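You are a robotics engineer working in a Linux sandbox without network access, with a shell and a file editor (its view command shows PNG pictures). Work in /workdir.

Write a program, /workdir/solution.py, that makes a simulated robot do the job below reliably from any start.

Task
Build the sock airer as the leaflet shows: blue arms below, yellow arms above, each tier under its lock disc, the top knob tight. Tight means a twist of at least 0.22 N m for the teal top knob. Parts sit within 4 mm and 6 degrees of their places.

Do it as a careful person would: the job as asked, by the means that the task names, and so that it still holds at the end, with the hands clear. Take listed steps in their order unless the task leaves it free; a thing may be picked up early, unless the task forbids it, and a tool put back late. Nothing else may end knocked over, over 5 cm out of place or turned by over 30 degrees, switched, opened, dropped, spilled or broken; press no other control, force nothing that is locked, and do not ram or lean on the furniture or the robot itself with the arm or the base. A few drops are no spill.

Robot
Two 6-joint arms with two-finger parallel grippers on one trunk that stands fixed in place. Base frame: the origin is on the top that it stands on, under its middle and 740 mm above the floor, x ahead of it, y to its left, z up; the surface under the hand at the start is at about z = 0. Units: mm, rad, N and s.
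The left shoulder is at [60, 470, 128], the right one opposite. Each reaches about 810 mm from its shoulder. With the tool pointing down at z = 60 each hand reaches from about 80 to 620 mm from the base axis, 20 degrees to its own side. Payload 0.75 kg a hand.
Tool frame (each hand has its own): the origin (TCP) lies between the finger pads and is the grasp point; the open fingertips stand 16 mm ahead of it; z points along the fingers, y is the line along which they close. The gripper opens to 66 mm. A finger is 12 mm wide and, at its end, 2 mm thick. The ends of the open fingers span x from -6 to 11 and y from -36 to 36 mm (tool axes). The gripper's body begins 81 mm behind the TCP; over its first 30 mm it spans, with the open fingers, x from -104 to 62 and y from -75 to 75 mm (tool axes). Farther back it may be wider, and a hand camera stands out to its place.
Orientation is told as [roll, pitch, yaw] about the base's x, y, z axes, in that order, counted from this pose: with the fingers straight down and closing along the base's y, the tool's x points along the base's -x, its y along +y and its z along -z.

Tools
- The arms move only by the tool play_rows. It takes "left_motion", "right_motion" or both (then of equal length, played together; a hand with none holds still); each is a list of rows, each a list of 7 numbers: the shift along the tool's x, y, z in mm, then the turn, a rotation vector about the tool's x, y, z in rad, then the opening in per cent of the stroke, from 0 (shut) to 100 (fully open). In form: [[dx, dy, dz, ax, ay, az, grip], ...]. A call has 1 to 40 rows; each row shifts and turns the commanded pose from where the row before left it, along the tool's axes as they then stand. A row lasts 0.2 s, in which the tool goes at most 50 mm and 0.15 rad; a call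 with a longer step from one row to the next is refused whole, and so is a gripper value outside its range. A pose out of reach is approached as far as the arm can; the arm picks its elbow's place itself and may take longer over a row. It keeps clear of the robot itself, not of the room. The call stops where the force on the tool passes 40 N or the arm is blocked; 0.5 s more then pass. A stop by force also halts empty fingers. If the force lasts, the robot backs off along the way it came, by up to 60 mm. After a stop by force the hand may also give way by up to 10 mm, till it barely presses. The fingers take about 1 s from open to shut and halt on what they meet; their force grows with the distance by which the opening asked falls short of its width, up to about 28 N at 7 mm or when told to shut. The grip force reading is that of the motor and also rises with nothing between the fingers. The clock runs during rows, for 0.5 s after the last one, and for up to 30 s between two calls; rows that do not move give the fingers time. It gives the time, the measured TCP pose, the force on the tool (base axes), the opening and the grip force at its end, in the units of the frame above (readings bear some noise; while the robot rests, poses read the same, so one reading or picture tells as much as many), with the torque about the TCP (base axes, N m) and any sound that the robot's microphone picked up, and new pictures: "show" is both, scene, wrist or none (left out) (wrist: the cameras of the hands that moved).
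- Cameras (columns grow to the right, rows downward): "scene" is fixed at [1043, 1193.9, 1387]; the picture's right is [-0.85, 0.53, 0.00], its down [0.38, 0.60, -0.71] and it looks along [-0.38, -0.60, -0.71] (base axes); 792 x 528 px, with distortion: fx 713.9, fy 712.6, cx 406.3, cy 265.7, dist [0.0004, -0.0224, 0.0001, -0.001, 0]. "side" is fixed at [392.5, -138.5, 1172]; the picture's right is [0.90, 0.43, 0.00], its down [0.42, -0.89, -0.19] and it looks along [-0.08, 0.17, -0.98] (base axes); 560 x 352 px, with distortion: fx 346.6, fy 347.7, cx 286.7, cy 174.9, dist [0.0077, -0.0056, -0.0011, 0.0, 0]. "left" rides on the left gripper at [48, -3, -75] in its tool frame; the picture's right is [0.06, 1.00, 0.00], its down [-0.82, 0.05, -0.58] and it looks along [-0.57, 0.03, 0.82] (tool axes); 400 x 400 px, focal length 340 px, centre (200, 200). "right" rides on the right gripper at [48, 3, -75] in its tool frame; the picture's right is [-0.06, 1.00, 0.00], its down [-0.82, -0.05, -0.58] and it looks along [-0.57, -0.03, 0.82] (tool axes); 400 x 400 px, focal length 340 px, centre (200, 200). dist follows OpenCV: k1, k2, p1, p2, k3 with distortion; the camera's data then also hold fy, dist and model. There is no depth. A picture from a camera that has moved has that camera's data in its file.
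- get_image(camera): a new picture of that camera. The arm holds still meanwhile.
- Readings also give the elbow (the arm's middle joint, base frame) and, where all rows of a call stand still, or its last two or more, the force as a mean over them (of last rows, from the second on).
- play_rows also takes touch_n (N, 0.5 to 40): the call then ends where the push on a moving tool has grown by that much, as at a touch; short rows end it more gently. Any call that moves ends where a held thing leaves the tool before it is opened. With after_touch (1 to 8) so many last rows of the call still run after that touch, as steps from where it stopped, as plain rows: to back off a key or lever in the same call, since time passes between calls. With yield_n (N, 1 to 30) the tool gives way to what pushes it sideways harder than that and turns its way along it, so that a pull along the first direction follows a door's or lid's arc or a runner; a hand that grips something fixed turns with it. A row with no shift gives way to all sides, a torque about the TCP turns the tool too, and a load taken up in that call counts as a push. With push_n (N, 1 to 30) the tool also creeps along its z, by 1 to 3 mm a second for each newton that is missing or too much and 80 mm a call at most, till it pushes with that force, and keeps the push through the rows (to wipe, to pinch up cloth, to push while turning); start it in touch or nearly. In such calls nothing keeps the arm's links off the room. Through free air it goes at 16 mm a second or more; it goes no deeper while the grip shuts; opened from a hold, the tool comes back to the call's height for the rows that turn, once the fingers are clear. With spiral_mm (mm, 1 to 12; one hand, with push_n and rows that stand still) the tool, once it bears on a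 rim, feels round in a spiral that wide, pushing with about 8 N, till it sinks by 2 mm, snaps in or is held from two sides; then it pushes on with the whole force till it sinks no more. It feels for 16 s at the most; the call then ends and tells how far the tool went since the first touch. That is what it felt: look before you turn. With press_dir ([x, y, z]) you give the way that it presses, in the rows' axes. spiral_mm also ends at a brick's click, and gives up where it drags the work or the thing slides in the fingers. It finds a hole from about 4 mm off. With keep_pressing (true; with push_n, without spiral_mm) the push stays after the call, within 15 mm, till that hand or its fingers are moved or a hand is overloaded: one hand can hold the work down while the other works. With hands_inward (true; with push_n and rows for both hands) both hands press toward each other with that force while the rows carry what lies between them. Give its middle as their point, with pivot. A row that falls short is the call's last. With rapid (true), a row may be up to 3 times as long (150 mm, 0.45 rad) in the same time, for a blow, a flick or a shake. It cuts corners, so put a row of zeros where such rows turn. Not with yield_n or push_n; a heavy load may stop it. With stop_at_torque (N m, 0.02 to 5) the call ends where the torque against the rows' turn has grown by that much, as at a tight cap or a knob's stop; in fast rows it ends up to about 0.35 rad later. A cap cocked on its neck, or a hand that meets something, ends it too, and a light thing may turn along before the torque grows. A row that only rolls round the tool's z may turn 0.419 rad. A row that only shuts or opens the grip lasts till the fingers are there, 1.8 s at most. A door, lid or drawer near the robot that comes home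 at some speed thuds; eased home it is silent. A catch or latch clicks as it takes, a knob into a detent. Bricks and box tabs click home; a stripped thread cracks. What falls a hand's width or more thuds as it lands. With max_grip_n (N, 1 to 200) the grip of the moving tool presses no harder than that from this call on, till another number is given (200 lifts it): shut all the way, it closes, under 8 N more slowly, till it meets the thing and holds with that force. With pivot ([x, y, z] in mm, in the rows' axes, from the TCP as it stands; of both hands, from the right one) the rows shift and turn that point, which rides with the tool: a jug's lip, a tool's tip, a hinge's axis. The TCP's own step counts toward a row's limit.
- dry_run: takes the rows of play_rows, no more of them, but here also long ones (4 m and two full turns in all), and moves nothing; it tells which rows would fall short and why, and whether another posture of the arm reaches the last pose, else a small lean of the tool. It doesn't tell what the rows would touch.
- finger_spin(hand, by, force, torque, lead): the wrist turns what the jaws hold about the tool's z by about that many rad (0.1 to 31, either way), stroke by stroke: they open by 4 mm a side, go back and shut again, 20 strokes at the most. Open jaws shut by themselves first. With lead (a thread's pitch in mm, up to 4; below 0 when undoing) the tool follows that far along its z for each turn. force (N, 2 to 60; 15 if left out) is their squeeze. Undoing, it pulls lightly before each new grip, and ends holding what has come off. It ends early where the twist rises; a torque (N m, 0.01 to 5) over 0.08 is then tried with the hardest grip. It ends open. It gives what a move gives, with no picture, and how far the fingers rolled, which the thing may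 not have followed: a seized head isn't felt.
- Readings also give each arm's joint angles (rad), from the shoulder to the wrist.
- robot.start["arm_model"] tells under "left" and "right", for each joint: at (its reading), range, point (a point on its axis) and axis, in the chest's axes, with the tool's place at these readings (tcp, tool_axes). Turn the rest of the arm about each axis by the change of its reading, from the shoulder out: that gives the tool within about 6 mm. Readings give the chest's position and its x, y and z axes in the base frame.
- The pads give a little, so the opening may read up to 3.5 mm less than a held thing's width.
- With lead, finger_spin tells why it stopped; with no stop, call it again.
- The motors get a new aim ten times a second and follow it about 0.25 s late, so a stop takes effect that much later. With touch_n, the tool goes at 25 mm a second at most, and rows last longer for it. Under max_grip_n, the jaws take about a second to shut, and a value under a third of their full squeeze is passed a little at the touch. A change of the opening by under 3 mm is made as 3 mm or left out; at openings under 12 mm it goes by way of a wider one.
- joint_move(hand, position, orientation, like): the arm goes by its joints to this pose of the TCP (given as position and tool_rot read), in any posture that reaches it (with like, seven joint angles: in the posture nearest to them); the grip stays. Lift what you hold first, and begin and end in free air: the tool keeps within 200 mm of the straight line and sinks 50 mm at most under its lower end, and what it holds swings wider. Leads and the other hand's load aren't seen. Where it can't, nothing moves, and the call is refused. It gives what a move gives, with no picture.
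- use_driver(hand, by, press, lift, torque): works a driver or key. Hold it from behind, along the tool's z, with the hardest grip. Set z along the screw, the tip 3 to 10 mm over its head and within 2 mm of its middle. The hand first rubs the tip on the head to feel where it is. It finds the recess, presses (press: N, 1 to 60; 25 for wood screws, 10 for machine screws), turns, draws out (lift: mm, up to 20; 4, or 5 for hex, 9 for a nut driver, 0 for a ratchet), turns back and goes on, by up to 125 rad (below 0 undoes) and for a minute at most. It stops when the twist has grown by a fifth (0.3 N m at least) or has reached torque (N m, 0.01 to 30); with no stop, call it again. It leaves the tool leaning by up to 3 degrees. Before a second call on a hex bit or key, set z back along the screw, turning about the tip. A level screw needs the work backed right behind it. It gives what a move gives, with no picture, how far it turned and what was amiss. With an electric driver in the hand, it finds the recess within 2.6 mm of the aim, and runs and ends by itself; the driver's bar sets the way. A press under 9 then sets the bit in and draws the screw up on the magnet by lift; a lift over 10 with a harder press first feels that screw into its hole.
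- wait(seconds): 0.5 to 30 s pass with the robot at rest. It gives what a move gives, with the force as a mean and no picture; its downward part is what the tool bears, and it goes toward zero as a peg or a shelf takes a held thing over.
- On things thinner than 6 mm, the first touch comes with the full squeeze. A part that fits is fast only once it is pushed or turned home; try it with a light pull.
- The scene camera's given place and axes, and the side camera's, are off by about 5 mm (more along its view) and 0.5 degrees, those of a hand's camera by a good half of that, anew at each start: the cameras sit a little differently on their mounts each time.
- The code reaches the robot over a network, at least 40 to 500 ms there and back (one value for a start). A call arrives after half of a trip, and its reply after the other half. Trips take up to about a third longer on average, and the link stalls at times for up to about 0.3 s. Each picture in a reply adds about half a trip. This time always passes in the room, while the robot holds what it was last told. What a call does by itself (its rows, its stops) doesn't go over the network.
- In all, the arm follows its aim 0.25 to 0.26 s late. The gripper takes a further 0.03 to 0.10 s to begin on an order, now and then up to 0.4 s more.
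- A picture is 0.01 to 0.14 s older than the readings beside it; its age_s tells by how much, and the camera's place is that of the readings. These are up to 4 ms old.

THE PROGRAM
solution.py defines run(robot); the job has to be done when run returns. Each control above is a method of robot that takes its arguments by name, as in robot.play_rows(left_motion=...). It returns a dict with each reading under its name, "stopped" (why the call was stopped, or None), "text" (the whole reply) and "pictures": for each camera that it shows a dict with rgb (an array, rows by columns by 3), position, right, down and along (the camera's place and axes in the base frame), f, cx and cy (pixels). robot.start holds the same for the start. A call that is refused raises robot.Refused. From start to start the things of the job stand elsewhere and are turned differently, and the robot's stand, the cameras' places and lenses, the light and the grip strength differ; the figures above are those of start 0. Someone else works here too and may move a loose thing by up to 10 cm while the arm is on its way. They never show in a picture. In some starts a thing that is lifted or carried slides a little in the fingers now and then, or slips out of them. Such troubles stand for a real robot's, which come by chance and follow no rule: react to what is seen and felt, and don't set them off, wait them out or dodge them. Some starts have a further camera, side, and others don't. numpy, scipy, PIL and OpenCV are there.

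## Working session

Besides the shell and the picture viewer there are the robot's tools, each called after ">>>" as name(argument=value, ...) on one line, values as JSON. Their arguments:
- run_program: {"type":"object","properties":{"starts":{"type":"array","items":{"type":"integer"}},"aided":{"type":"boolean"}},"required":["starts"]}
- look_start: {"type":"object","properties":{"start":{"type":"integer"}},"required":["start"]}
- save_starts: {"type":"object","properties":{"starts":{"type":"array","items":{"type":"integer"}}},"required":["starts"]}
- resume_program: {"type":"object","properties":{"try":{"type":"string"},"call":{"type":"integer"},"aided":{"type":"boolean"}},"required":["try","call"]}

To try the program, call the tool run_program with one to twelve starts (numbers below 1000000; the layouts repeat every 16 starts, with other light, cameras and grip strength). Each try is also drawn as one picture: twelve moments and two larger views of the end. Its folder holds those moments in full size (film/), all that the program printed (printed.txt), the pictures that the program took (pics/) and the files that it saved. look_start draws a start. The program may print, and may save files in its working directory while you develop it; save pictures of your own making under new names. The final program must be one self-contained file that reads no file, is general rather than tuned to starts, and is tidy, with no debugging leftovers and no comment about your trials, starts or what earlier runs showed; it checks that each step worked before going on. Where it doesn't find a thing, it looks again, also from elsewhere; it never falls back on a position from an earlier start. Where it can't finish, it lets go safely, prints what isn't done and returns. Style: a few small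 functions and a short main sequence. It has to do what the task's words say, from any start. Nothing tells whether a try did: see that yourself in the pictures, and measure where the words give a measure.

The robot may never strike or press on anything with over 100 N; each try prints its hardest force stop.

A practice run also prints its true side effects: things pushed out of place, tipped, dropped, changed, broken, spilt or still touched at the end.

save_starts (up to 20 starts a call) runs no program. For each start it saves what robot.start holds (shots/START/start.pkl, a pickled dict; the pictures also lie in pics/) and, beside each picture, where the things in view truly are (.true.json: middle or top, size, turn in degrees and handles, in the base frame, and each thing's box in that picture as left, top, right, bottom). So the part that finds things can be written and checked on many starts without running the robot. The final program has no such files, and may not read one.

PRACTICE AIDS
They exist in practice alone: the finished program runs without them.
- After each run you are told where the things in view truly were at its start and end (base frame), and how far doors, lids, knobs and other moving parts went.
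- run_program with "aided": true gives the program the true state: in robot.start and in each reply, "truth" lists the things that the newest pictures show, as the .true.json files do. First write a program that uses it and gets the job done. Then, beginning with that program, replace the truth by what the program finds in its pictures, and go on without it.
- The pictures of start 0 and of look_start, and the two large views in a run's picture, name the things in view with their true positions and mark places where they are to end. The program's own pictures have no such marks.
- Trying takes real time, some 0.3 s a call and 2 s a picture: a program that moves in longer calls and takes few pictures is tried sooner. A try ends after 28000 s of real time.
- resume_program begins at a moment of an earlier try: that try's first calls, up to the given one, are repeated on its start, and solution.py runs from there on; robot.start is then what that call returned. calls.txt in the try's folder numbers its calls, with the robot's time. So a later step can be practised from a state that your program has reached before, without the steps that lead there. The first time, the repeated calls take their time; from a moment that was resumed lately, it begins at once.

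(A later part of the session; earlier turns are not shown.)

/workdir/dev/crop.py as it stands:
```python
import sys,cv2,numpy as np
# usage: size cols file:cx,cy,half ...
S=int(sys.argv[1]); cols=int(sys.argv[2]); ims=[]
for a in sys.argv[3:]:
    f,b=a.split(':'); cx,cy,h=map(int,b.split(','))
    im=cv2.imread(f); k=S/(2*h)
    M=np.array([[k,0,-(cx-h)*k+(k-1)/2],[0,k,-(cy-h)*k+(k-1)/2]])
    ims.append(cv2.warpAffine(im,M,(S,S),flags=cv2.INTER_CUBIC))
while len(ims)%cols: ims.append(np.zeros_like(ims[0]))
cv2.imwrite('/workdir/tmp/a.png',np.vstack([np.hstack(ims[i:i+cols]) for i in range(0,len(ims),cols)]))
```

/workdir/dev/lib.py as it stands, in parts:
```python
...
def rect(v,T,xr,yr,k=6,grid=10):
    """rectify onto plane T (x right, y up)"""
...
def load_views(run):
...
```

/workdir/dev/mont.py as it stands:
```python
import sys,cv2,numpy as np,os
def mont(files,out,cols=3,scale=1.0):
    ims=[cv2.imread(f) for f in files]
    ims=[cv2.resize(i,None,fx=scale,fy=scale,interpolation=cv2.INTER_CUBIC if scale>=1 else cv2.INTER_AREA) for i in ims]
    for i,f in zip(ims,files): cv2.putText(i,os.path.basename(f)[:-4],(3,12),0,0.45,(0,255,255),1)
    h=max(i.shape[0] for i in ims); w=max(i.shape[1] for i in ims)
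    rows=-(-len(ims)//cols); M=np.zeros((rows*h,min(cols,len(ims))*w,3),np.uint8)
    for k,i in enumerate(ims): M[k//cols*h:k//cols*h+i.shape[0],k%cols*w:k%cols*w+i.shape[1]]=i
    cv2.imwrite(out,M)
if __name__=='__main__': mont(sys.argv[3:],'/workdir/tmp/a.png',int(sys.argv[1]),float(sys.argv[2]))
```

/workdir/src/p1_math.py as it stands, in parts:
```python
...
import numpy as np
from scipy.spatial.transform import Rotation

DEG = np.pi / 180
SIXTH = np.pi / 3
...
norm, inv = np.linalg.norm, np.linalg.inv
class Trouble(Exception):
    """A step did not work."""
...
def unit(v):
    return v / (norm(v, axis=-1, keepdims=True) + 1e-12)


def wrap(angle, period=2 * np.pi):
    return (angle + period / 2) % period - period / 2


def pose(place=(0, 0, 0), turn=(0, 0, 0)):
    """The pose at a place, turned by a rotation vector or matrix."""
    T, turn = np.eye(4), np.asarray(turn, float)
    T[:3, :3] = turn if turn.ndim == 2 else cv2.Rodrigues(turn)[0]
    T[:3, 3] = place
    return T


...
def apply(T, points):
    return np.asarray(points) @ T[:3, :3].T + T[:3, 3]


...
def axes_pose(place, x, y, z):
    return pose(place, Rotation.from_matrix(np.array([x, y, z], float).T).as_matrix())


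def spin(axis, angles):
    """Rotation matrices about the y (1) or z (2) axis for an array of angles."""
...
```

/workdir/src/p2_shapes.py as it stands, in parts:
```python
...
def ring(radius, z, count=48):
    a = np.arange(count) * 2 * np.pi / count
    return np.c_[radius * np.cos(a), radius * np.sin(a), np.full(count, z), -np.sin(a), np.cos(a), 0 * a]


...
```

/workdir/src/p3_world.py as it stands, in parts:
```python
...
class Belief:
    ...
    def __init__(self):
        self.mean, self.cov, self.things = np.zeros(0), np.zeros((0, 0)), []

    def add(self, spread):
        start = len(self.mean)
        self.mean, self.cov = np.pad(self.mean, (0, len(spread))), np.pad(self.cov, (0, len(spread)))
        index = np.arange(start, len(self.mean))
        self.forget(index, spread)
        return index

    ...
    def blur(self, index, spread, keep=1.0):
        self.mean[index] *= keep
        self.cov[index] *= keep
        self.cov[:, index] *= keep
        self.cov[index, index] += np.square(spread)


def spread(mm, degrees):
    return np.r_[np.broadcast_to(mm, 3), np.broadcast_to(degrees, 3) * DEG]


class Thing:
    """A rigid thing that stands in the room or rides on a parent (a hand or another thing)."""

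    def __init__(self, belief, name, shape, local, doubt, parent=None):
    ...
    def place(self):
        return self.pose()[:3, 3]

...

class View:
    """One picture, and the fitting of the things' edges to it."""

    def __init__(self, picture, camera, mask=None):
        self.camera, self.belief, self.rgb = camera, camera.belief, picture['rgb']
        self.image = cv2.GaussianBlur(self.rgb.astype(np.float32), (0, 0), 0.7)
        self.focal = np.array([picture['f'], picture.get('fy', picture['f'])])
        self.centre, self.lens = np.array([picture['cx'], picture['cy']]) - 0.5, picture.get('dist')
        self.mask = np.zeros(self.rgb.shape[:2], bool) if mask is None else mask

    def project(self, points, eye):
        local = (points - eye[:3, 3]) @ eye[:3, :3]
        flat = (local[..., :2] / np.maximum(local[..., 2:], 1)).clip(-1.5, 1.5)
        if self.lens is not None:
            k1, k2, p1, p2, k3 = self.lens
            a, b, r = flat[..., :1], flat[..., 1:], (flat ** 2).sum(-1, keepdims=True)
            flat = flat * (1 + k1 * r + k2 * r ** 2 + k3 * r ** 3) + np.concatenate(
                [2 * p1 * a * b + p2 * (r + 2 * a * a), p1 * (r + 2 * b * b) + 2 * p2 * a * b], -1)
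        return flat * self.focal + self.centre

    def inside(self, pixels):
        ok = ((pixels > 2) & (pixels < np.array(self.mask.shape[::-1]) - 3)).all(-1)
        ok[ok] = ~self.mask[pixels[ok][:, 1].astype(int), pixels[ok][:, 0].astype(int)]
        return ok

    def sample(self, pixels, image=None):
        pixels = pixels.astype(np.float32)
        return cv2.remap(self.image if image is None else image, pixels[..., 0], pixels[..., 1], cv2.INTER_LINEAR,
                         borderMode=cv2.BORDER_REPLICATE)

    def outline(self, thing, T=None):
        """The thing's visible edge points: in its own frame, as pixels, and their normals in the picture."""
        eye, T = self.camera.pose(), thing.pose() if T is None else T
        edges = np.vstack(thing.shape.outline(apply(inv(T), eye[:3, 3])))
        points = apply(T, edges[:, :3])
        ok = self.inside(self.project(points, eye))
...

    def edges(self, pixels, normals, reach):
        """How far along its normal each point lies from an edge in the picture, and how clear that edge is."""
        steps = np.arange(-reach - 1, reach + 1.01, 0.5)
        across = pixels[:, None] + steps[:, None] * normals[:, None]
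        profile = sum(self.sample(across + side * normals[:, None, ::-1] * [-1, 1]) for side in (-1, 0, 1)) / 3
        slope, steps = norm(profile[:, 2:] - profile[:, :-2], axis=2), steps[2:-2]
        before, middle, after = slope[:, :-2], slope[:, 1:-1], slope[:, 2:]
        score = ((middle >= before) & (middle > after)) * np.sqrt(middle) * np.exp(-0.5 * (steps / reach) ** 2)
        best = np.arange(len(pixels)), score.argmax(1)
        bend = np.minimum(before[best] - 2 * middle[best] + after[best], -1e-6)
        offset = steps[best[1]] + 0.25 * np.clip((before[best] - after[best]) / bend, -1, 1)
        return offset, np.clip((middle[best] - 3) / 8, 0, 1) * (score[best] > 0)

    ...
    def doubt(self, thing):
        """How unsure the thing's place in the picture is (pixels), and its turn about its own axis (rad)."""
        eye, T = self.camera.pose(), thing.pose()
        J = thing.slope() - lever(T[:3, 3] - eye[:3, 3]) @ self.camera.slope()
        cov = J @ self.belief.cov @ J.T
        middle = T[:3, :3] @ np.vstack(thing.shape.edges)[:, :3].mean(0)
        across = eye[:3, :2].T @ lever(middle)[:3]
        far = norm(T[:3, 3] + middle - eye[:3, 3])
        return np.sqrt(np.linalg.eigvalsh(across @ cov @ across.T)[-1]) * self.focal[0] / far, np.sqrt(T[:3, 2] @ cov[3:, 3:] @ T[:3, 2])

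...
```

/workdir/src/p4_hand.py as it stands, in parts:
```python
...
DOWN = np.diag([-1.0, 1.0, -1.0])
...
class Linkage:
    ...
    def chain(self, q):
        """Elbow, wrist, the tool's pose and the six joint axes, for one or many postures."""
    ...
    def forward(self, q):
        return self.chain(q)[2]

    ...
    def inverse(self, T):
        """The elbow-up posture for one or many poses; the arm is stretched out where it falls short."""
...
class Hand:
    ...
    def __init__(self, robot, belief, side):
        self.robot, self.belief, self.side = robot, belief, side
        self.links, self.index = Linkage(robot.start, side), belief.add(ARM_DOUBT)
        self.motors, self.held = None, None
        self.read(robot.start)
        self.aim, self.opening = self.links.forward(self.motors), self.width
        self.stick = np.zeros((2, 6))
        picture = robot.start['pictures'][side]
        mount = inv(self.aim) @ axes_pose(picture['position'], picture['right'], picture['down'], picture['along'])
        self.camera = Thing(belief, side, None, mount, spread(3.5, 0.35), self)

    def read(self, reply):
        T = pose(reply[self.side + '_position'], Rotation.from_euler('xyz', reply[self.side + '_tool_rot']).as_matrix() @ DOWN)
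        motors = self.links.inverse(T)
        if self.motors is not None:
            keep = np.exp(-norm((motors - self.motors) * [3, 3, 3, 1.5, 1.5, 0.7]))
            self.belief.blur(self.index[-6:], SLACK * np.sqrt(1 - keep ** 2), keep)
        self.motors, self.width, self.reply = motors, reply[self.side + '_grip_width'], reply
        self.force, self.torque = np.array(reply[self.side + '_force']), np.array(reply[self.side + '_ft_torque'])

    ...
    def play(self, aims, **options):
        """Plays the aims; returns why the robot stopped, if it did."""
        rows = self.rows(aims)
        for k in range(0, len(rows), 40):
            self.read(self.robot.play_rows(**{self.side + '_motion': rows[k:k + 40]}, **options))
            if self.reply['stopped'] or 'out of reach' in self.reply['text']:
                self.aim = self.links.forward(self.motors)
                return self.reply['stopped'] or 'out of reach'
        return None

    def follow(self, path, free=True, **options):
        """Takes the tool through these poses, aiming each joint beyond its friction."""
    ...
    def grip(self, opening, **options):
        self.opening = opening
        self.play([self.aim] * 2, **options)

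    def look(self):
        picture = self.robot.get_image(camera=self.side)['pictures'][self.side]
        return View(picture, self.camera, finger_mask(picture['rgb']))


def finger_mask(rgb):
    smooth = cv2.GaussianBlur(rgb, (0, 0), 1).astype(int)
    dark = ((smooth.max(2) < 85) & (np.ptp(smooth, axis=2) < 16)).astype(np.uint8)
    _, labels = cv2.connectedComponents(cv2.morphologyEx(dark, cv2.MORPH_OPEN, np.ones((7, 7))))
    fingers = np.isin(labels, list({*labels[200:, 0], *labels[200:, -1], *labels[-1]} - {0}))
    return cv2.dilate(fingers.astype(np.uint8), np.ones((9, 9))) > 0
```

View /workdir/tmp/b.png

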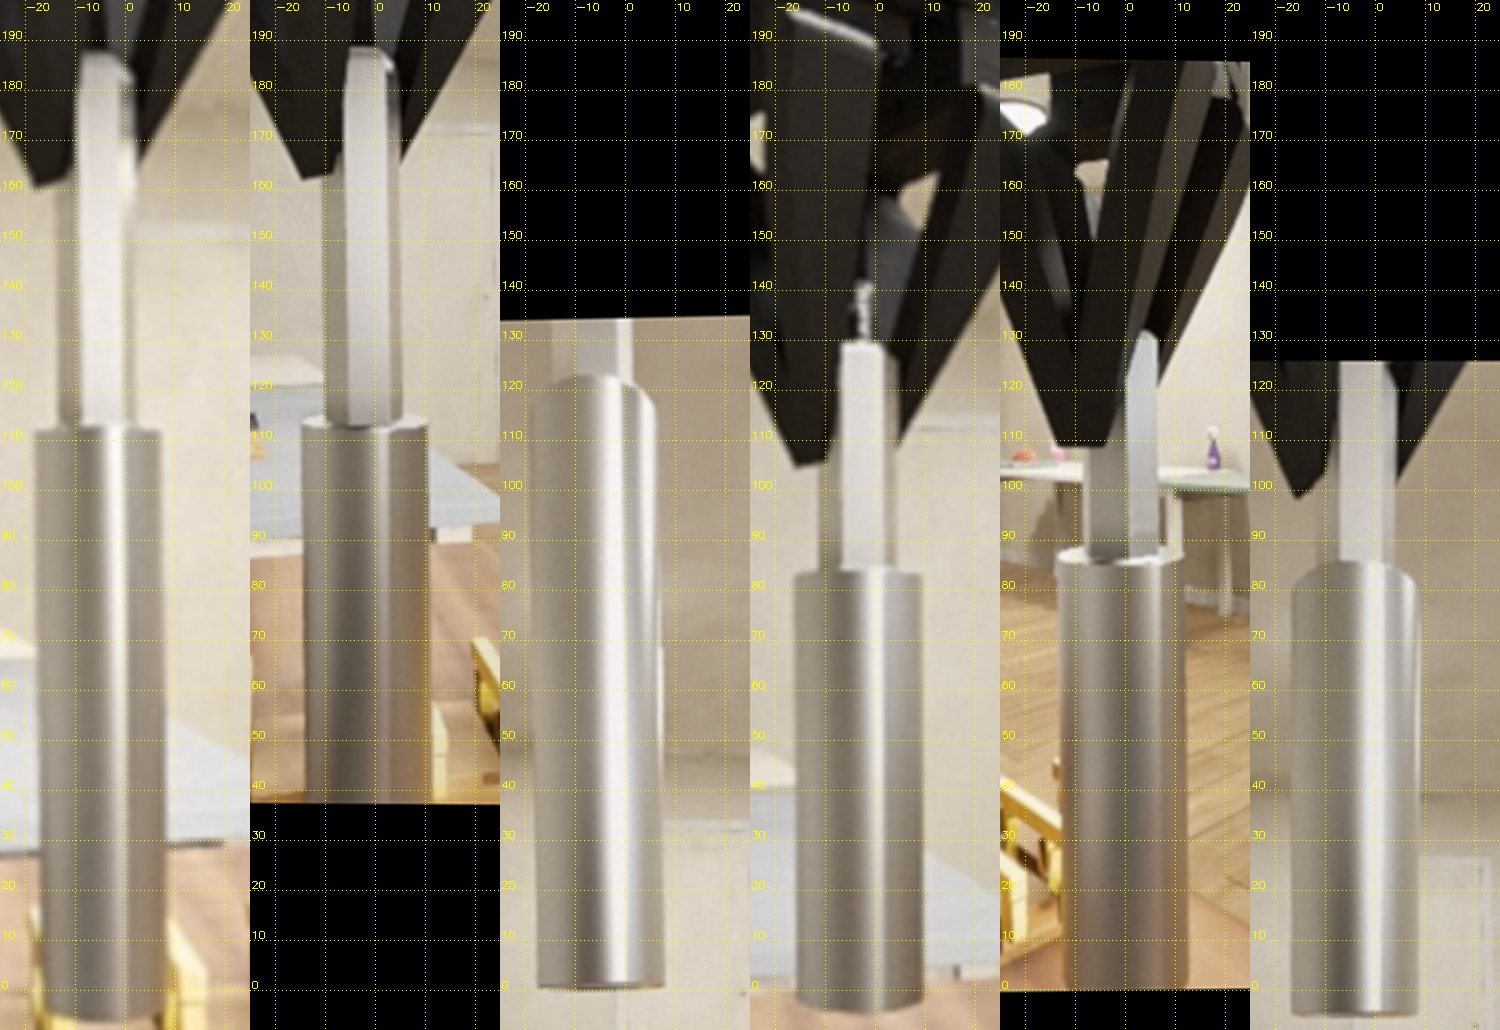

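View /workdir/tmp/a.png

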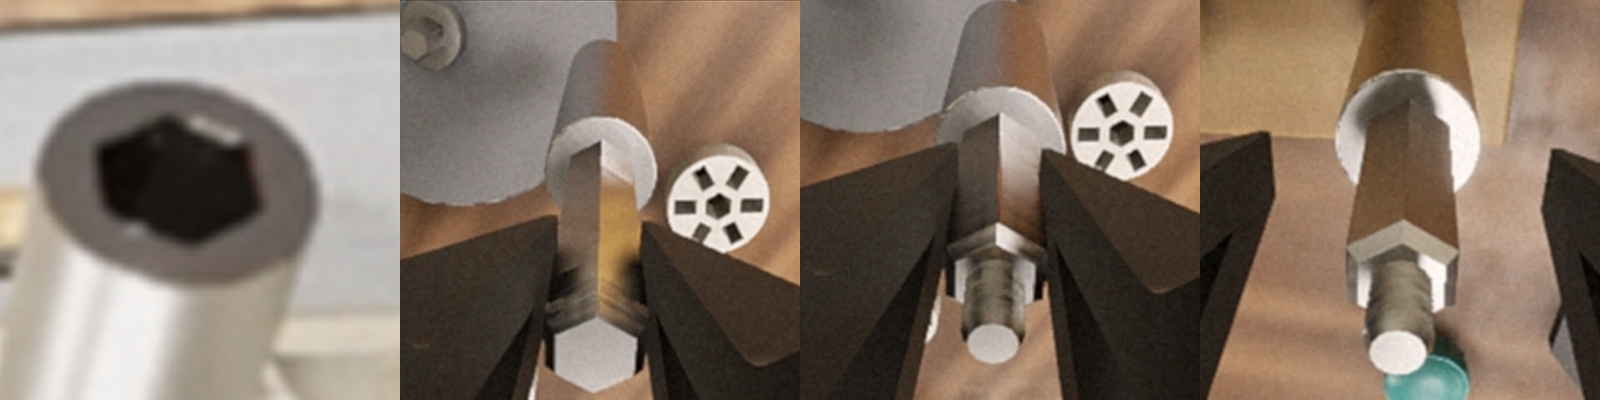

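```bash
cd /workdir; cat >> dev/lib.py <<'EOF'
def ring_scan(views,centres,rr,zz,k=8):
    out=[]
    for v,c in zip(views,centres):
        gx,gy=(cv2.Sobel(v.image,-1,*d) for d in ((1,0),(0,1))); m=finger_mask(v.rgb)
        S=np.zeros((len(zz),len(rr))); eye=v.camera.pose()
        for i,z in enumerate(zz):
            E=np.stack([ring(r,z,90) for r in rr]); P=E[...,:3]+c
            u=v.project(P,eye); a=unit(v.project(P+0.1*E[...,3:],eye)-u)
            g=norm(v.sample(u,gx)*a[...,1:]-v.sample(u,gy)*a[...,:1],axis=2)
            ok=((u>2)&(u<397)).all(-1)&(v.sample(u,m.astype(np.float32))<.1)
            S[i]=(np.sqrt(g)*ok).sum(1)/(ok.sum(1)+5)
        out.append(S)
    return out
def peaks(S,rr,zz,n=8):
    from scipy.ndimage import maximum_filter
    idx=np.argwhere(S==maximum_filter(S,7)); idx=sorted(idx,key=lambda p:-S[tuple(p)])[:n]
    return [(round(rr[j],2),round(zz[i],2),round(S[i,j],1)) for i,j in idx]
EOF
cat > tmp/m1.py <<'EOF'
exec(open('/workdir/dev/lib.py').read())
V=load_views('runs/008_start15')
# refine each view on the outer rim + bore by image shift search
vs=[V[k] for k in (30,32,34)]
best=None
for v in vs:
  res=[]
  for dx in np.arange(-4,4.1,1):
    for dy in np.arange(-4,4.1,1):
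        S=ring_scan([v],[np.array([62+dx,-250+dy,0])],np.arange(10,21,.5),np.array([30.]))[0]
        res.append((S.max(),dx,dy,np.arange(10,21,.5)[S.argmax()]))
  print(sorted(res)[-2:]); v.c=np.array([62+sorted(res)[-1][1],-250+sorted(res)[-1][2],0])
rr,zz=np.arange(8,24,.25),np.arange(0,36,.5); S=sum(ring_scan(vs,[v.c for v in vs],rr,zz)); print(peaks(S,rr,zz))
rr,zz=np.arange(85,105,.25),np.arange(-3,30,.5); S=sum(ring_scan(vs,[v.c for v in vs],rr,zz)); print(peaks(S,rr,zz))
EOF
python3 tmp/m1.py; python3 dev/crop.py 400 4 runs/008_start15/pics/032_right.png:205,200,70 runs/008_start15/pics/034_right.png:210,200,70 runs/008_start15/pics/032_right.png:205,300,40 runs/008_start15/pics/105_left.png:200,200,30;  python3 dev/mont.py 6 0.66 $(ls runs/004_start13/pics/*.png | tail -n 18); cp tmp/a.png tmp/b.png;  python3 dev/crop.py 400 4 runs/008_start15/pics/032_right.png:205,200,70 runs/008_start15/pics/034_right.png:210,200,70 runs/008_start15/pics/032_right.png:205,300,40 runs/008_start15/pics/105_left.png:200,200,30
```

```text
[(np.float64(19.01392372045065), np.float64(-2.0), np.float64(2.0), np.float64(16.0)), (np.float64(19.51398327910337), np.float64(-3.0), np.float64(2.0), np.float64(16.0))]
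[(np.float64(19.09624238057509), np.float64(-3.0), np.float64(1.0), np.float64(16.0)), (np.float64(20.888748190851), np.float64(-3.0), np.float64(2.0), np.float64(16.5))]
[(np.float64(16.371954880448083), np.float64(-4.0), np.float64(4.0), np.float64(18.5)), (np.float64(16.376028846118007), np.float64(-3.0), np.float64(4.0), np.float64(18.0))]
[(np.float64(16.25), np.float64(30.0), np.float64(51.7)), (np.float64(19.75), np.float64(29.0), np.float64(33.2)), (np.float64(20.25), np.float64(1.5), np.float64(22.7)), (np.float64(22.25), np.float64(15.0), np.float64(21.6)), (np.float64(9.0), np.float64(8.5), np.float64(21.5)), (np.float64(17.0), np.float64(1.0), np.float64(20.7)), (np.float64(14.75), np.float64(4.5), np.float64(20.0)), (np.float64(13.0), np.float64(4.0), np.float64(19.4))]
[(np.float64(99.0), np.float64(13.5), np.float64(41.3)), (np.float64(99.5), np.float64(10.0), np.float64(34.7)), (np.float64(95.5), np.float64(15.5), np.float64(32.7)), (np.float64(89.25), np.float64(6.5), np.float64(26.7)), (np.float64(100.5), np.float64(0.0), np.float64(24.5)), (np.float64(94.25), np.float64(0.0), np.float64(22.5)), (np.float64(104.75), np.float64(-2.0), np.float64(21.1)), (np.float64(95.5), np.float64(3.0), np.float64(19.4))]
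```

View /workdir/tmp/a.png

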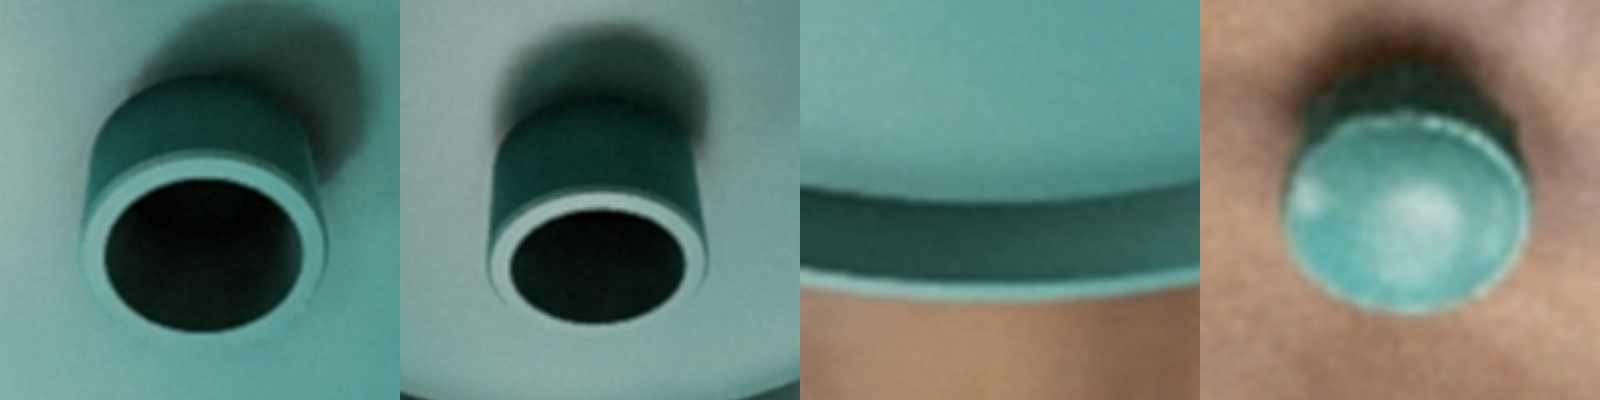

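View /workdir/tmp/b.png

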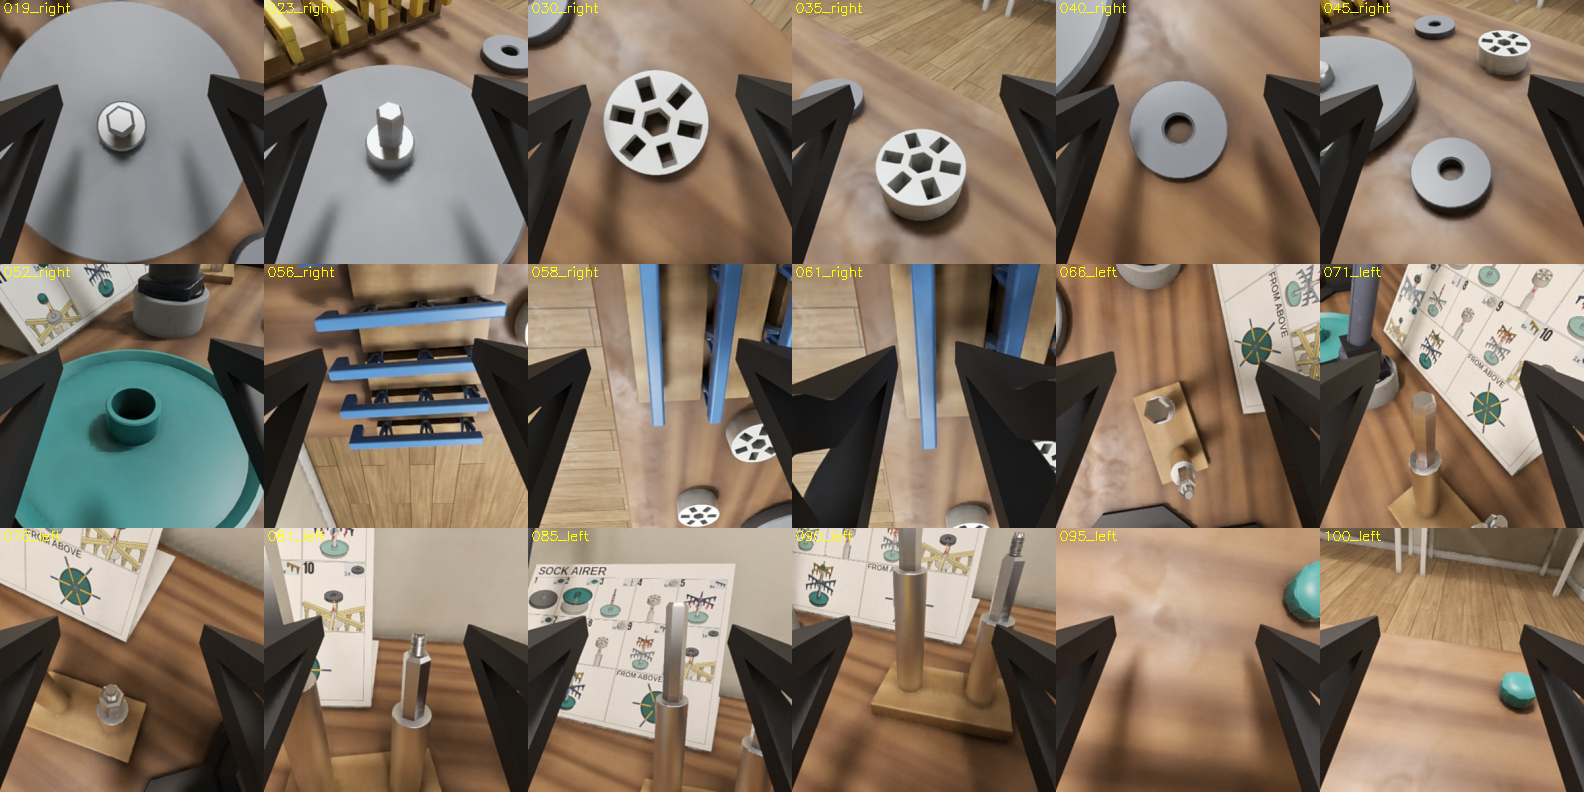

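```bash
cd /workdir; cat > tmp/m1.py <<'EOF'
exec(open('/workdir/dev/lib.py').read())
V=load_views('runs/007_start13'); ims=[]
v=V[55]; T=v.hands['right']; ims.append(rect(v,axes_pose(T[:3,3],T[:3,0],-T[:3,2],T[:3,1]),(-130,90),(-30,140),3,20))
v=V[77]; T=v.hands['right']; ims.append(rect(v,axes_pose(T[:3,3],T[:3,1],-T[:3,2],-T[:3,0]),(-100,100),(-30,140),3,20))
v=V[57]; T=v.hands['right']; ims.append(rect(v,axes_pose(T[:3,3]-6*T[:3,1],T[:3,0],-T[:3,2],T[:3,1]),(-40,40),(-30,97.5),4,10))
cv2.imwrite('tmp/b.png',np.hstack([i[:510] for i in ims]))
EOF
python3 tmp/m1.py; python3 dev/mont.py 2 1 shots/9/pics/000_scene.png shots/10/pics/000_scene.png
```

```text
(no output)
```

View /workdir/tmp/b.png

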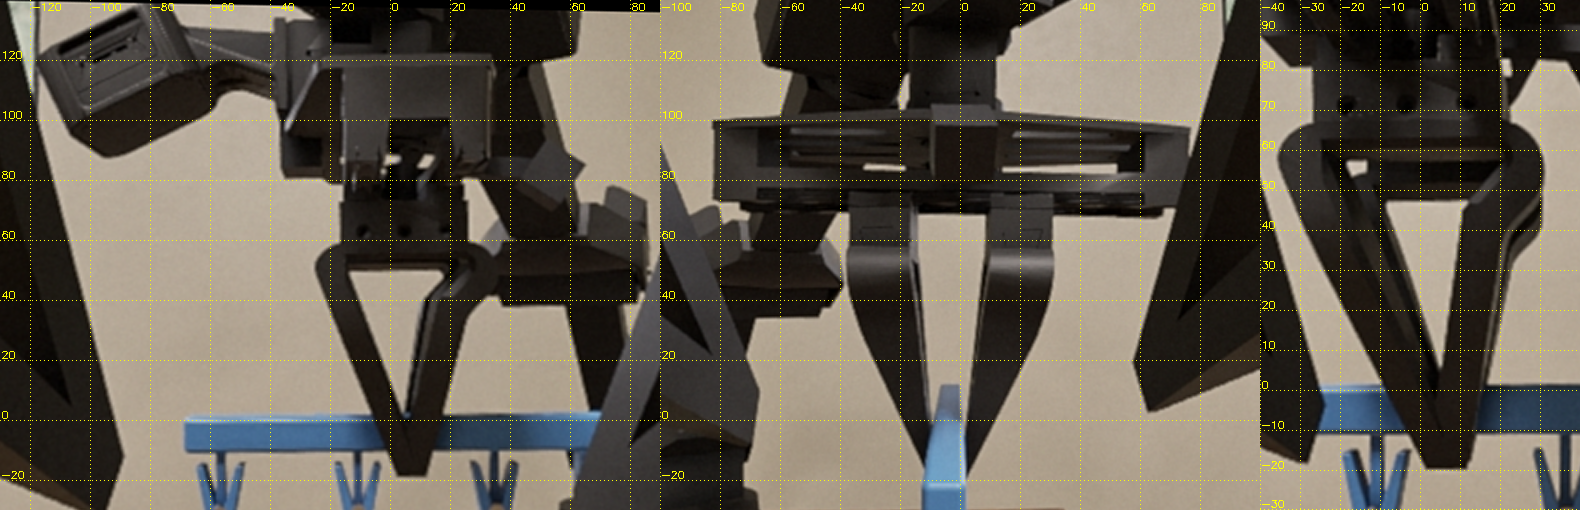

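View /workdir/tmp/a.png

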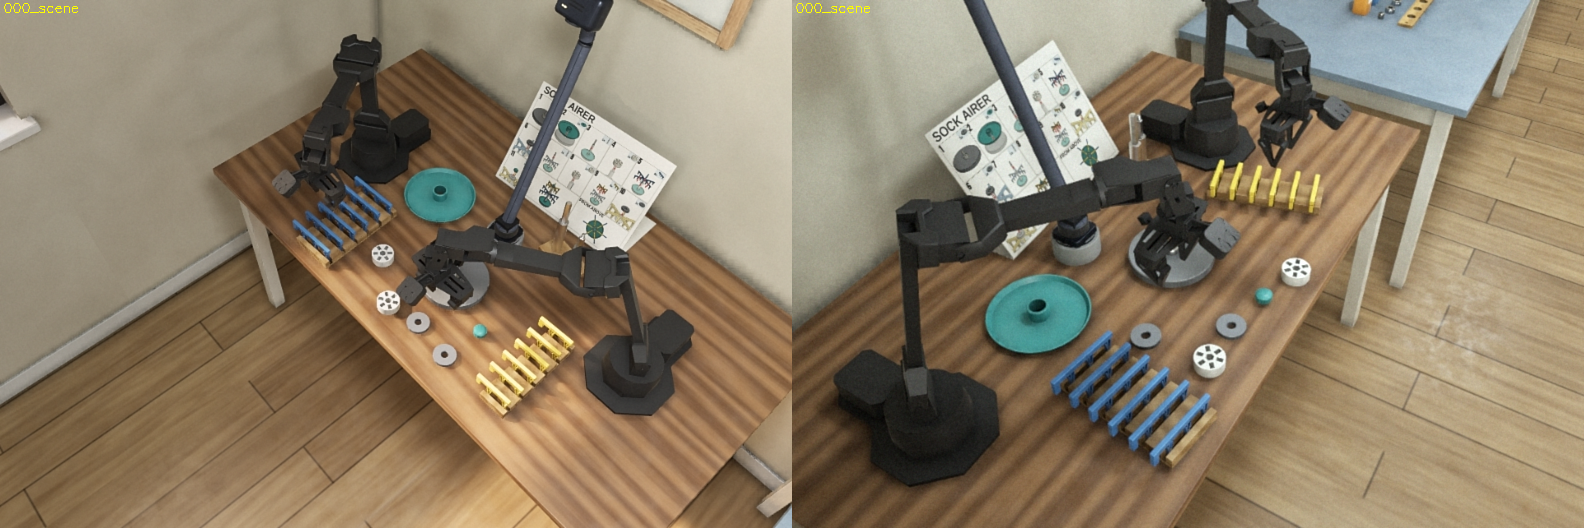

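```bash
cd /workdir; cat > src/p2_shapes.py <<'EOF'

# ---------------------------------------------------------------- shapes of the parts

def line(a, b, step=2.5):
    """Points along an edge, each with the edge's direction."""
    a, b = np.array(a, float), np.array(b, float)
    count = max(2, int(norm(b - a) / step))
    share = np.arange(1, count + 1)[:, None] / (count + 1)
    return np.c_[a + share * (b - a), np.tile(unit(b - a), (count, 1))]


def loop(corners, step=2.5):
    return np.vstack([line(corners[i - 1], corners[i], step) for i in range(len(corners))])


def ring(radius, z, count=48):
    a = np.arange(count) * 2 * np.pi / count
    return np.c_[radius * np.cos(a), radius * np.sin(a), np.full(count, z), -np.sin(a), np.cos(a), 0 * a]


def hexagon(flats, z):
    a = (np.arange(6) + 0.5) * SIXTH
    return np.c_[np.cos(a) * flats / 3 ** 0.5, np.sin(a) * flats / 3 ** 0.5, np.full(6, z)]


def hex_bar(flats, z0, z1):
    return np.vstack([line(a, b, 5) for a, b in zip(hexagon(flats, z0), hexagon(flats, z1))])


class Solid:
    """An upright block, or a prism of some radius round an upright line. If drawn, its outline counts as an edge."""

    def __init__(self, low, high, radius=0.0, sides=4, drawn=False):
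        self.middle, self.half = np.add(high, low) / 2, np.subtract(high, low) / 2
        self.radius, self.sides, self.drawn = radius, sides, drawn
        around = ring(1, 0, sides)[:, :3]
        normals = np.vstack([around, Z, -Z])
        inset = np.r_[np.full(sides, radius * (np.cos(np.pi / sides) if sides > 6 else 1)), 0, 0]
        self.faces = np.c_[normals, normals @ self.middle + abs(normals) @ self.half + inset]
        corners = ring(radius, 0, int(8 + radius / 2))[:, :3] if radius else self.half * [[1, 1, 0], [-1, 1, 0], [-1, -1, 0], [1, -1, 0]]
        rim = corners if radius else np.vstack([corners, loop(corners, 14)[:, :3]])
        self.skin = np.vstack([self.middle + rim + z * Z for z in np.linspace(-1, 1, 2 + int(self.half[2] / 12)) * self.half[2]])

    def distance(self, points):
        x, y, z = np.moveaxis(abs(points - self.middle) - self.half, -1, 0)
        side = np.hypot(x.clip(0), y.clip(0)) + np.maximum(x, y).clip(None, 0) - self.radius
        return np.hypot(side.clip(0), z.clip(0)) + np.maximum(side, z).clip(None, 0)

    def hides(self, points, eye):
        room = self.faces[:, 3] - 0.15 - points @ self.faces[:, :3].T
        rate = (eye - points) @ self.faces[:, :3].T + 1e-9
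        return np.where(rate < 0, room / rate, 0).max(1).clip(0) < np.where(rate > 0, room / rate, 1).min(1).clip(None, 1)

    def outline(self, eye):
        eye = eye - self.middle
        if self.radius:
            turns = np.arctan2(eye[1], eye[0]) + np.arccos(min(1, self.radius / norm(eye[:2]))) * np.array([1, -1])
            feet = self.middle + spin(2, turns) @ X * self.radius
            return [line(foot - self.half, foot + self.half, 4) for foot in feet]
        edges = []
        for (i, j), (a, b) in itertools.product(((0, 1), (0, 2), (1, 2)), itertools.product((1, -1), repeat=2)):
            if (a * eye[i] > self.half[i]) != (b * eye[j] > self.half[j]):
                corner, along = np.zeros(3), self.half * np.eye(3)[3 - i - j]
                corner[[i, j]] = a * self.half[i], b * self.half[j]
                edges.append(line(self.middle + corner - along, self.middle + corner + along, 1 + norm(along) / 25))
        return edges


def drum(radius, z0, z1, drawn=False, sides=32, at=(0, 0)):
    return Solid((*at, z0), (*at, z1), radius, sides, drawn)


class Shape:
    """A part's sharp edges and solids, its colour, the turn after which it looks the same, and its width in the grip."""

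    def __init__(self, edges, solids, colour=None, period=0.0, width=0.0):
        self.edges, self.solids, self.colour, self.period, self.width = edges, solids, colour, period, width
        self.skin = np.vstack([solid.skin for solid in solids])
        self.top, self.size = self.skin[:, 2].max(), norm(self.skin[:, :2], axis=1).max()

    def outline(self, eye):
        """Its edges as seen from the eye."""
        return np.vstack(self.edges + [edge for solid in self.solids if solid.drawn for edge in solid.outline(eye)])

    def distance(self, points):
        return np.min([solid.distance(points) for solid in self.solids], 0)


def arm_shape(length, colour):
    """An arm, from the middle of its tab's root: the bar, the tab, and the row of pegs."""
    return Shape([], [Solid((-5.5, -4.5, 0), (length - 5.5, 4.5, 10), drawn=True), Solid((-5.5, -3.7, -20), (5.5, 3.7, 0)),
                      Solid((26, -3.5, -44), (length - 12, 3.5, -4))], colour, 2 * np.pi, 9)


def pole_shape(body, hexed, tip):
    solids = [drum(13, 0, body, True), drum(6.6, body, hexed - 2, sides=6), drum(4, hexed - 2, hexed + tip - 0.5, tip > 0)]
    end = ring(3.2, hexed + tip, 18) if tip else loop(hexagon(10.8, hexed), 1.6)
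    return Shape([ring(13, body, 36), end, ring(13, 0, 36), hex_bar(13.3, body, hexed - 3)], solids, None, SIXTH, 13.3)


SLOT = np.array([[12.9, -4.05, 24], [24.8, -4.05, 24], [24.8, 4.05, 24], [12.9, 4.05, 24]])
FOOT = Shape([ring(88, 20, 120), ring(14.2, 32, 24), loop(hexagon(10.8, 61.5), 1.6), ring(90, 18, 120)],
             [drum(90, 0, 18), drum(88, 0, 20), drum(15, 20, 31, True), drum(6.5, 30, 60, sides=6)], 'pale', SIXTH, 13.3)
DISH = Shape([ring(99.3, 14, 120), ring(16.2, 30, 36), ring(19.7, 30, 36)], [drum(100, 0, 13.5)], 'teal', 0, 41)
LONG_POLE, SHORT_POLE = pole_shape(115, 189, 0), pole_shape(87, 131, 12)
HUB = Shape([ring(28.7, 24), loop(hexagon(14.2, 24))] + [loop(SLOT @ spin(2, k * SIXTH).T) for k in range(6)],
            [drum(28.7, 0, 24, True)], 'pale', SIXTH, 57.4)
DISC = Shape([ring(28.5, 10), ring(9.3, 10, 24)], [drum(29, 0, 9.5, True)], 'pale', 0, 58)
KNOB = Shape([ring(16, 18, 36)], [drum(16, 0, 18, True)], 'teal', 0, 32)
BLUE_ARM, YELLOW_ARM = arm_shape(144, 'blue'), arm_shape(98, 'yellow')
ROOM = Shape([], [Solid((-900, -900, -50), (900, 900, 0)), drum(48, 0, 130), drum(22, 0, 900), Solid((-400, -330, 0), (-125, 330, 110)),
                  Solid((-400, -330, 0), (-175, 330, 220)), Solid((-400, -330, 0), (-220, 330, 330))]
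             + [drum(radius, 0, top, at=(60, y)) for y in (470, -470) for radius, top in ((115, 25), (75, 170))])
EOF
python3 - <<'EOF'
import re
p='/workdir/src/p3_world.py'; s=open(p).read()
a=s.index('class View:'); b=s.index('    def edges(self')
s=s[:a]+'''class View:
    """A hand camera's picture, and the fitting of the things' edges to it."""

    def __init__(self, picture, camera, mask):
        self.camera, self.belief, self.rgb, self.mask = camera, camera.belief, picture['rgb'], mask
        self.image = cv2.GaussianBlur(self.rgb.astype(np.float32), (0, 0), 0.7)
        self.project, self.eye = camera.project, camera.pose()

    def sample(self, pixels, image=None):
        pixels = pixels.astype(np.float32)
        return cv2.remap(self.image if image is None else image, pixels[..., 0], pixels[..., 1], cv2.INTER_LINEAR,
                         borderMode=cv2.BORDER_REPLICATE)

    def outline(self, thing, T=None):
        """The thing's visible edge points: in its own frame, as pixels, and their normals in the picture."""
        eye, T = self.camera.pose(), thing.pose() if T is None else T
        edges = thing.shape.outline(apply(inv(T), eye[:3, 3]))
        edges = edges[clear_of(self.mask, self.project(apply(T, edges[:, :3]), eye))]
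        for other in self.belief.near(T[:3, 3], eye[:3, 3], thing.shape.size):
            back = inv(T if other is thing else other.pose())
            for solid in other.shape.solids:
                edges = edges[~solid.hides(apply(back @ T, edges[:, :3]), apply(back, eye[:3, 3]))]
        points = apply(T, edges[:, :3])
        pixels = self.project(points, eye)
        along = unit(self.project(points + 0.1 * edges[:, 3:] @ T[:3, :3].T, eye) - pixels)
        return edges[:, :3], pixels, np.c_[along[:, 1], -along[:, 0]]

'''+s[b:]
s=s.replace("np.vstack(thing.shape.edges)[:, :3].mean(0)","thing.shape.outline(apply(inv(T), eye[:3, 3]))[:, :3].mean(0)")
s=s.replace("* self.focal[0] / far","* self.camera.focal / far")
s=s.replace('''def spread(mm, degrees):''','''def clear_of(mask, pixels):
    """Which pixels lie in the picture and outside the mask."""
    ok = ((pixels > 2) & (pixels < np.array(mask.shape[::-1]) - 3)).all(-1)
    ok[ok] = ~mask[pixels[ok][:, 1].astype(int), pixels[ok][:, 0].astype(int)]
    return ok


def spread(mm, degrees):''')
s=s.replace('''        self.cov[index, index] += np.square(spread)

''','''        self.cov[index, index] += np.square(spread)

    def near(self, a, b, reach):
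        """The things that, seen from above, come within reach of the line from a to b."""
        way = (b - a)[:2]
        places = np.array([thing.place()[:2] for thing in self.things]) - a[:2]
        far = norm(places - np.outer(np.clip(places @ way / (way @ way + 1e-9), 0, 1), way), axis=1)
        return [thing for thing, off in zip(self.things, far) if off < reach + thing.shape.size + 30]

''')
s=s.replace('''class View:''','''class Camera(Thing):
    """A hand's camera."""

    def __init__(self, hand, picture):
        mount = inv(hand.aim) @ axes_pose(picture['position'], picture['right'], picture['down'], picture['along'])
        super().__init__(hand.belief, hand.side, None, mount, spread(3.5, 0.35), hand)
        self.focal, self.centre, self.size = picture['f'], np.array([picture['cx'], picture['cy']]) - 0.5, picture['rgb'].shape[:2]

    def project(self, points, eye):
        local = (points - eye[..., None, :3, 3]) @ eye[..., :3, :3]
        return local[..., :2] / np.maximum(local[..., 2:], 1) * self.focal + self.centre

    def cover(self, bodies):
        """The mask of convex bodies that are given by points in the tool's frame."""
        mask = np.zeros(self.size, np.uint8)
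        for points in bodies:
            cv2.fillConvexPoly(mask, cv2.convexHull(self.project(points, self.local()).clip(-9e3, 9e3).astype(np.int32)), 1)
        return cv2.dilate(mask, np.ones((13, 13))) > 0


class View:''')
open(p,'w').write(s)
p='/workdir/src/p4_hand.py'; s=open(p).read()
a=s.index("        picture = robot.start['pictures'][side]"); b=s.index('    def read(self')
s=s[:a]+"        self.camera = Camera(self, robot.start['pictures'][side])\n\n"+s[b:]
a=s.index('    def look(self):')
s=s[:a]+'''    def fingers(self):
        """Each finger's corners in the tool's frame."""
        return [(FINGER + self.width / 2 * Y) * [1, side, 1] for side in (1, -1)]

    def look(self):
        return View(self.robot.get_image(camera=self.side)['pictures'][self.side], self.camera, self.camera.cover(self.fingers()))
'''
s=s.replace('''SLACK = ''','''FINGER = np.array([[x, y, z] for xs, ys, z in (((0, 11), (0, 2), 16), ((-17, 21), (5, 26), -30), ((-24, 30), (8, 31), -58))
                   for x in xs for y in ys], float)
SLACK = ''',1)
open(p,'w').write(s)
EOF
cat > src/p5_plan.py <<'EOF'

# ---------------------------------------------------------------- finding room to move

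FINGER_BALLS = np.array([[2.5, 1, 13, 3], [8.5, 1, 13, 3], [1, 4, 3, 5], [9, 4, 3, 5], [-2, 8, -10, 7], [11, 8, -10, 7],
                         [-6, 14, -27, 11], [12, 14, -27, 11], [-10, 19, -50, 15], [20, 19, -50, 15]], float)
BODY_BALLS = np.array([[x, y, -95, 23] for x in (-14, 12) for y in (-56, -28, 0, 28, 56)]
                      + [[44, 0, -90, 20], [-50, 0, -118, 20], [-86, 0, -114, 33], [0, 0, -140, 48], [0, 0, -195, 45]], float)
JOINT_WEIGHT = np.array([450, 450, 330, 150, 200, 100])
CHANCE = np.random.default_rng(0)


def tool_turn(yaw, lean):
    """The tool pointing down with its x along this yaw, and its body leaning away from its x."""
    return spin(2, yaw + np.pi) @ spin(1, lean) @ DOWN


def clearance(hand, postures, opening, skip=(), load=True):
    """How far the arm, its gripper and what it holds stay from everything else, for each posture."""
    elbow, wrist, T, _ = hand.links.chain(postures)
    balls = np.vstack([(FINGER_BALLS + [0, opening / 2, 0, 0]) * [1, side, 1, 1] for side in (1, -1)] + [BODY_BALLS])
    if hand.held and load:
        balls = np.vstack([balls, np.pad(apply(hand.held.local(), hand.held.shape.skin), ((0, 0), (0, 1)))])
    forearm = np.moveaxis(np.linspace(elbow, wrist, 6)[:-1], 0, 1)
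    points = np.concatenate([balls[:, :3] @ T[:, :3, :3].swapaxes(1, 2) + T[:, None, :3, 3], forearm], 1)
    radii = np.broadcast_to(np.r_[balls[:, 3], np.full(5, 42)], points.shape[:2])
    room = np.full(points.shape[:2], 40.0)
    for thing in hand.belief.things + hand.belief.fixtures:
        if thing is not hand.held and thing not in skip:
            local, skin = apply(inv(thing.pose()), points), thing.shape.skin
            close = (np.maximum(local - skin.max(0), skin.min(0) - local).max(-1) < radii + 40)
            room[close] = np.minimum(room[close], thing.shape.distance(local[close]) - radii[close])
    return room.min(1)


def between_postures(a, b, step):
    return np.linspace(a, b, 2 + int(norm((b - a) * JOINT_WEIGHT) / step))


def route(hand, goal, wanted=22):
    """Postures that lead to the goal in straight joint moves, well clear of everything, or None."""
    links = hand.links
    ends = np.array([links.inverse(hand.pose()), goal])
    tight = clearance(hand, ends, hand.width)

    def free(postures):
        away = norm((postures[:, None] - ends) * JOINT_WEIGHT, axis=2)
        return clearance(hand, postures, hand.width) > np.minimum(wanted, (tight + 0.12 * away).min(1)) - 2

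    if free(between_postures(*ends, 20)).all():
        return ends[1:]
    for count in (150, 600):
        share = CHANCE.uniform(-0.4, 1.4, (count, 1)).clip(0, 1)
        shake = CHANCE.normal(size=(count, 6)) * [0.25, 0.3, 0.3, 0.2, 0.25, 0.5] * CHANCE.uniform(0.15, 1.2, (count, 1))
        shake[:, 4] -= shake[:, 1] + shake[:, 2]
        vias = ends[0] + share * (ends[1] - ends[0]) + shake
        vias = vias[(links.margin(vias) > 0.05) & (links.forward(vias)[:, 2, 2] < -0.4)]
        nodes = np.vstack([ends, vias[free(vias)]])
        cost, sound = norm((nodes[:, None] - nodes) * JOINT_WEIGHT, axis=2) + 80, set()
        for _ in range(count * 2):
            _, before = dijkstra(cost, indices=1, return_predecessors=True)
            path = [0]
            while path[-1] > 1 or path == [0]:
                path.append(before[path[-1]])
            if path[-1] < 0:
                break
            for a, b in zip(path, path[1:]):
                if (a, b) not in sound and not free(between_postures(nodes[a], nodes[b], 20)).all():
                    cost[a, b] = cost[b, a] = np.inf
                    break
                sound.add((a, b))
            else:
                return nodes[path[1:]]
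    return None


def travel(hand, T):
    """Takes the tool to a pose through free air."""
    if not hand.other.parked:
        park(hand.other)
    hand.parked = False
    vias = route(hand, hand.links.inverse(T))
    if vias is None:
        raise Trouble('no free way for the %s hand' % hand.side)
    for via in vias:
        start = hand.links.inverse(hand.pose())
        count = 2 + int(max(norm((via - start) * JOINT_WEIGHT) / 40, abs(via - start).max() / 0.1))
        share = (1 - np.cos(np.linspace(0, np.pi, count + 1)[1:, None])) / 2
        if hand.follow(hand.links.forward(start + share * (via - start))) not in (None, 'out of reach'):
            raise Trouble('the %s hand met something' % hand.side)


def park(hand):
    hand.other.parked, was = True, hand.other.parked
    travel(hand, pose(hand.links.shoulder + [250, 0, 170], DOWN))
    hand.parked, hand.other.parked = True, was


def strain(hand, poses, opening, least, **options):
    """A cost for standing at each pose: it grows near the arm's limits and near things, and is infinite beyond them."""
    postures = hand.links.inverse(poses)
    margin = hand.links.margin(postures)
    cost, ok = np.full(len(poses), np.inf), margin > 0.03
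    if ok.any():
        room = clearance(hand, postures[ok], opening, **options)
        cost[ok] = np.where(room > least, 2 * np.exp(-margin[ok] / 0.12) + np.exp(-(room - least) / 5), np.inf)
    return cost


def look_at(hand, point, far, slant=0.0, heading=None):
    """A picture of a point from this far and about this slant from above, the camera on the side of the heading."""
    yaw, lean = (a.ravel() for a in np.meshgrid(np.arange(24) * 15 * DEG, np.arange(-30, 50, 7.5) * DEG))
    poses, mount = np.tile(np.eye(4), (len(yaw), 1, 1)), hand.camera.local()
    poses[:, :3, :3] = tool_turn(yaw, lean)
    sight = mount[:3, :3] @ unit(np.array([0, -0.12, 1]))
    poses[:, :3, 3] = point - poses[:, :3, :3] @ (mount[:3, 3] + far * sight)
    cost = strain(hand, poses, hand.width, 25) + 4 * abs(np.arccos(-(poses[:, :3, :3] @ sight)[:, 2]) - slant)
    if heading is None:
        cost += norm((hand.links.inverse(poses) - hand.motors) * JOINT_WEIGHT, axis=1) / 400
    else:
        cost += abs(wrap(yaw - heading))
    if np.isinf(cost.min()):
        raise Trouble('no place to look from')
    travel(hand, poses[cost.argmin()])
    return hand.look()
EOF
sed -i 's/^from scipy.spatial.transform import Rotation/from scipy.sparse.csgraph import dijkstra\nfrom scipy.spatial.transform import Rotation/' src/p1_math.py
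sed -i 's/self.mean, self.cov, self.things = np.zeros(0), np.zeros((0, 0)), \[\]/self.mean, self.cov, self.things, self.fixtures = np.zeros(0), np.zeros((0, 0)), [], []/' src/p3_world.py
sed -i 's/self.motors, self.held = None, None/self.motors, self.held, self.other, self.parked = None, None, None, False/' src/p4_hand.py
python3 - <<'EOF'
import pickle,numpy as np
np.set_printoptions(precision=2,suppress=True,linewidth=200)
for s in range(16):
    st=pickle.load(open(f'/workdir/shots/{s}/start.pkl','rb')); print(s,st['left_position'],st['right_position'],st['pictures']['left']['f'],'dist' in st['pictures']['left'], st['pictures']['left']['rgb'].shape)
print(st['arm_model']['left']['range'])
EOF
```

```text
0 [344.2, 464.6, 242.7] [288.9, -0.6, 214.0] 340.5 False (400, 400, 3)
1 [321.8, 144.6, 215.7] [277.5, -78.8, 252.4] 340.5 False (400, 400, 3)
2 [343.8, 75.5, 215.7] [292.6, -198.4, 300.4] 340.5 False (400, 400, 3)
3 [320.3, 147.3, 216.7] [340.5, -92.1, 215.6] 340.5 False (400, 400, 3)
4 [358.2, 214.0, 216.9] [343.0, -82.6, 215.2] 340.5 False (400, 400, 3)
5 [322.7, 142.4, 215.2] [320.0, -149.5, 267.8] 340.5 False (400, 400, 3)
6 [321.8, 143.4, 216.6] [337.9, -101.4, 215.9] 340.5 False (400, 400, 3)
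7 [318.7, 151.4, 285.2] [323.6, -139.3, 215.4] 340.5 False (400, 400, 3)
8 [303.1, 181.8, 254.2] [344.9, -73.8, 214.4] 340.5 False (400, 400, 3)
9 [335.4, 106.9, 215.0] [374.2, -259.5, 252.3] 340.5 False (400, 400, 3)
10 [354.4, 220.7, 244.6] [326.5, -132.4, 215.5] 340.5 False (400, 400, 3)
11 [365.1, 201.7, 215.5] [335.4, -108.7, 215.1] 340.5 False (400, 400, 3)
12 [325.5, 134.8, 215.5] [276.8, -81.1, 261.8] 340.5 False (400, 400, 3)
13 [351.1, 227.0, 247.3] [340.0, -92.3, 215.0] 340.5 False (400, 400, 3)
14 [343.9, 78.9, 251.6] [294.9, -194.6, 286.0] 340.5 False (400, 400, 3)
15 [301.7, 183.0, 240.5] [345.9, -68.5, 214.5] 340.5 False (400, 400, 3)
[[-3.05433, 3.05433], [-1.81514, 1.22173], [0.0, 0.0], [0.03491, 3.10669], [-3.05433, 3.05433], [-1.8326, 2.19911], [-3.05433, 3.05433]]
```

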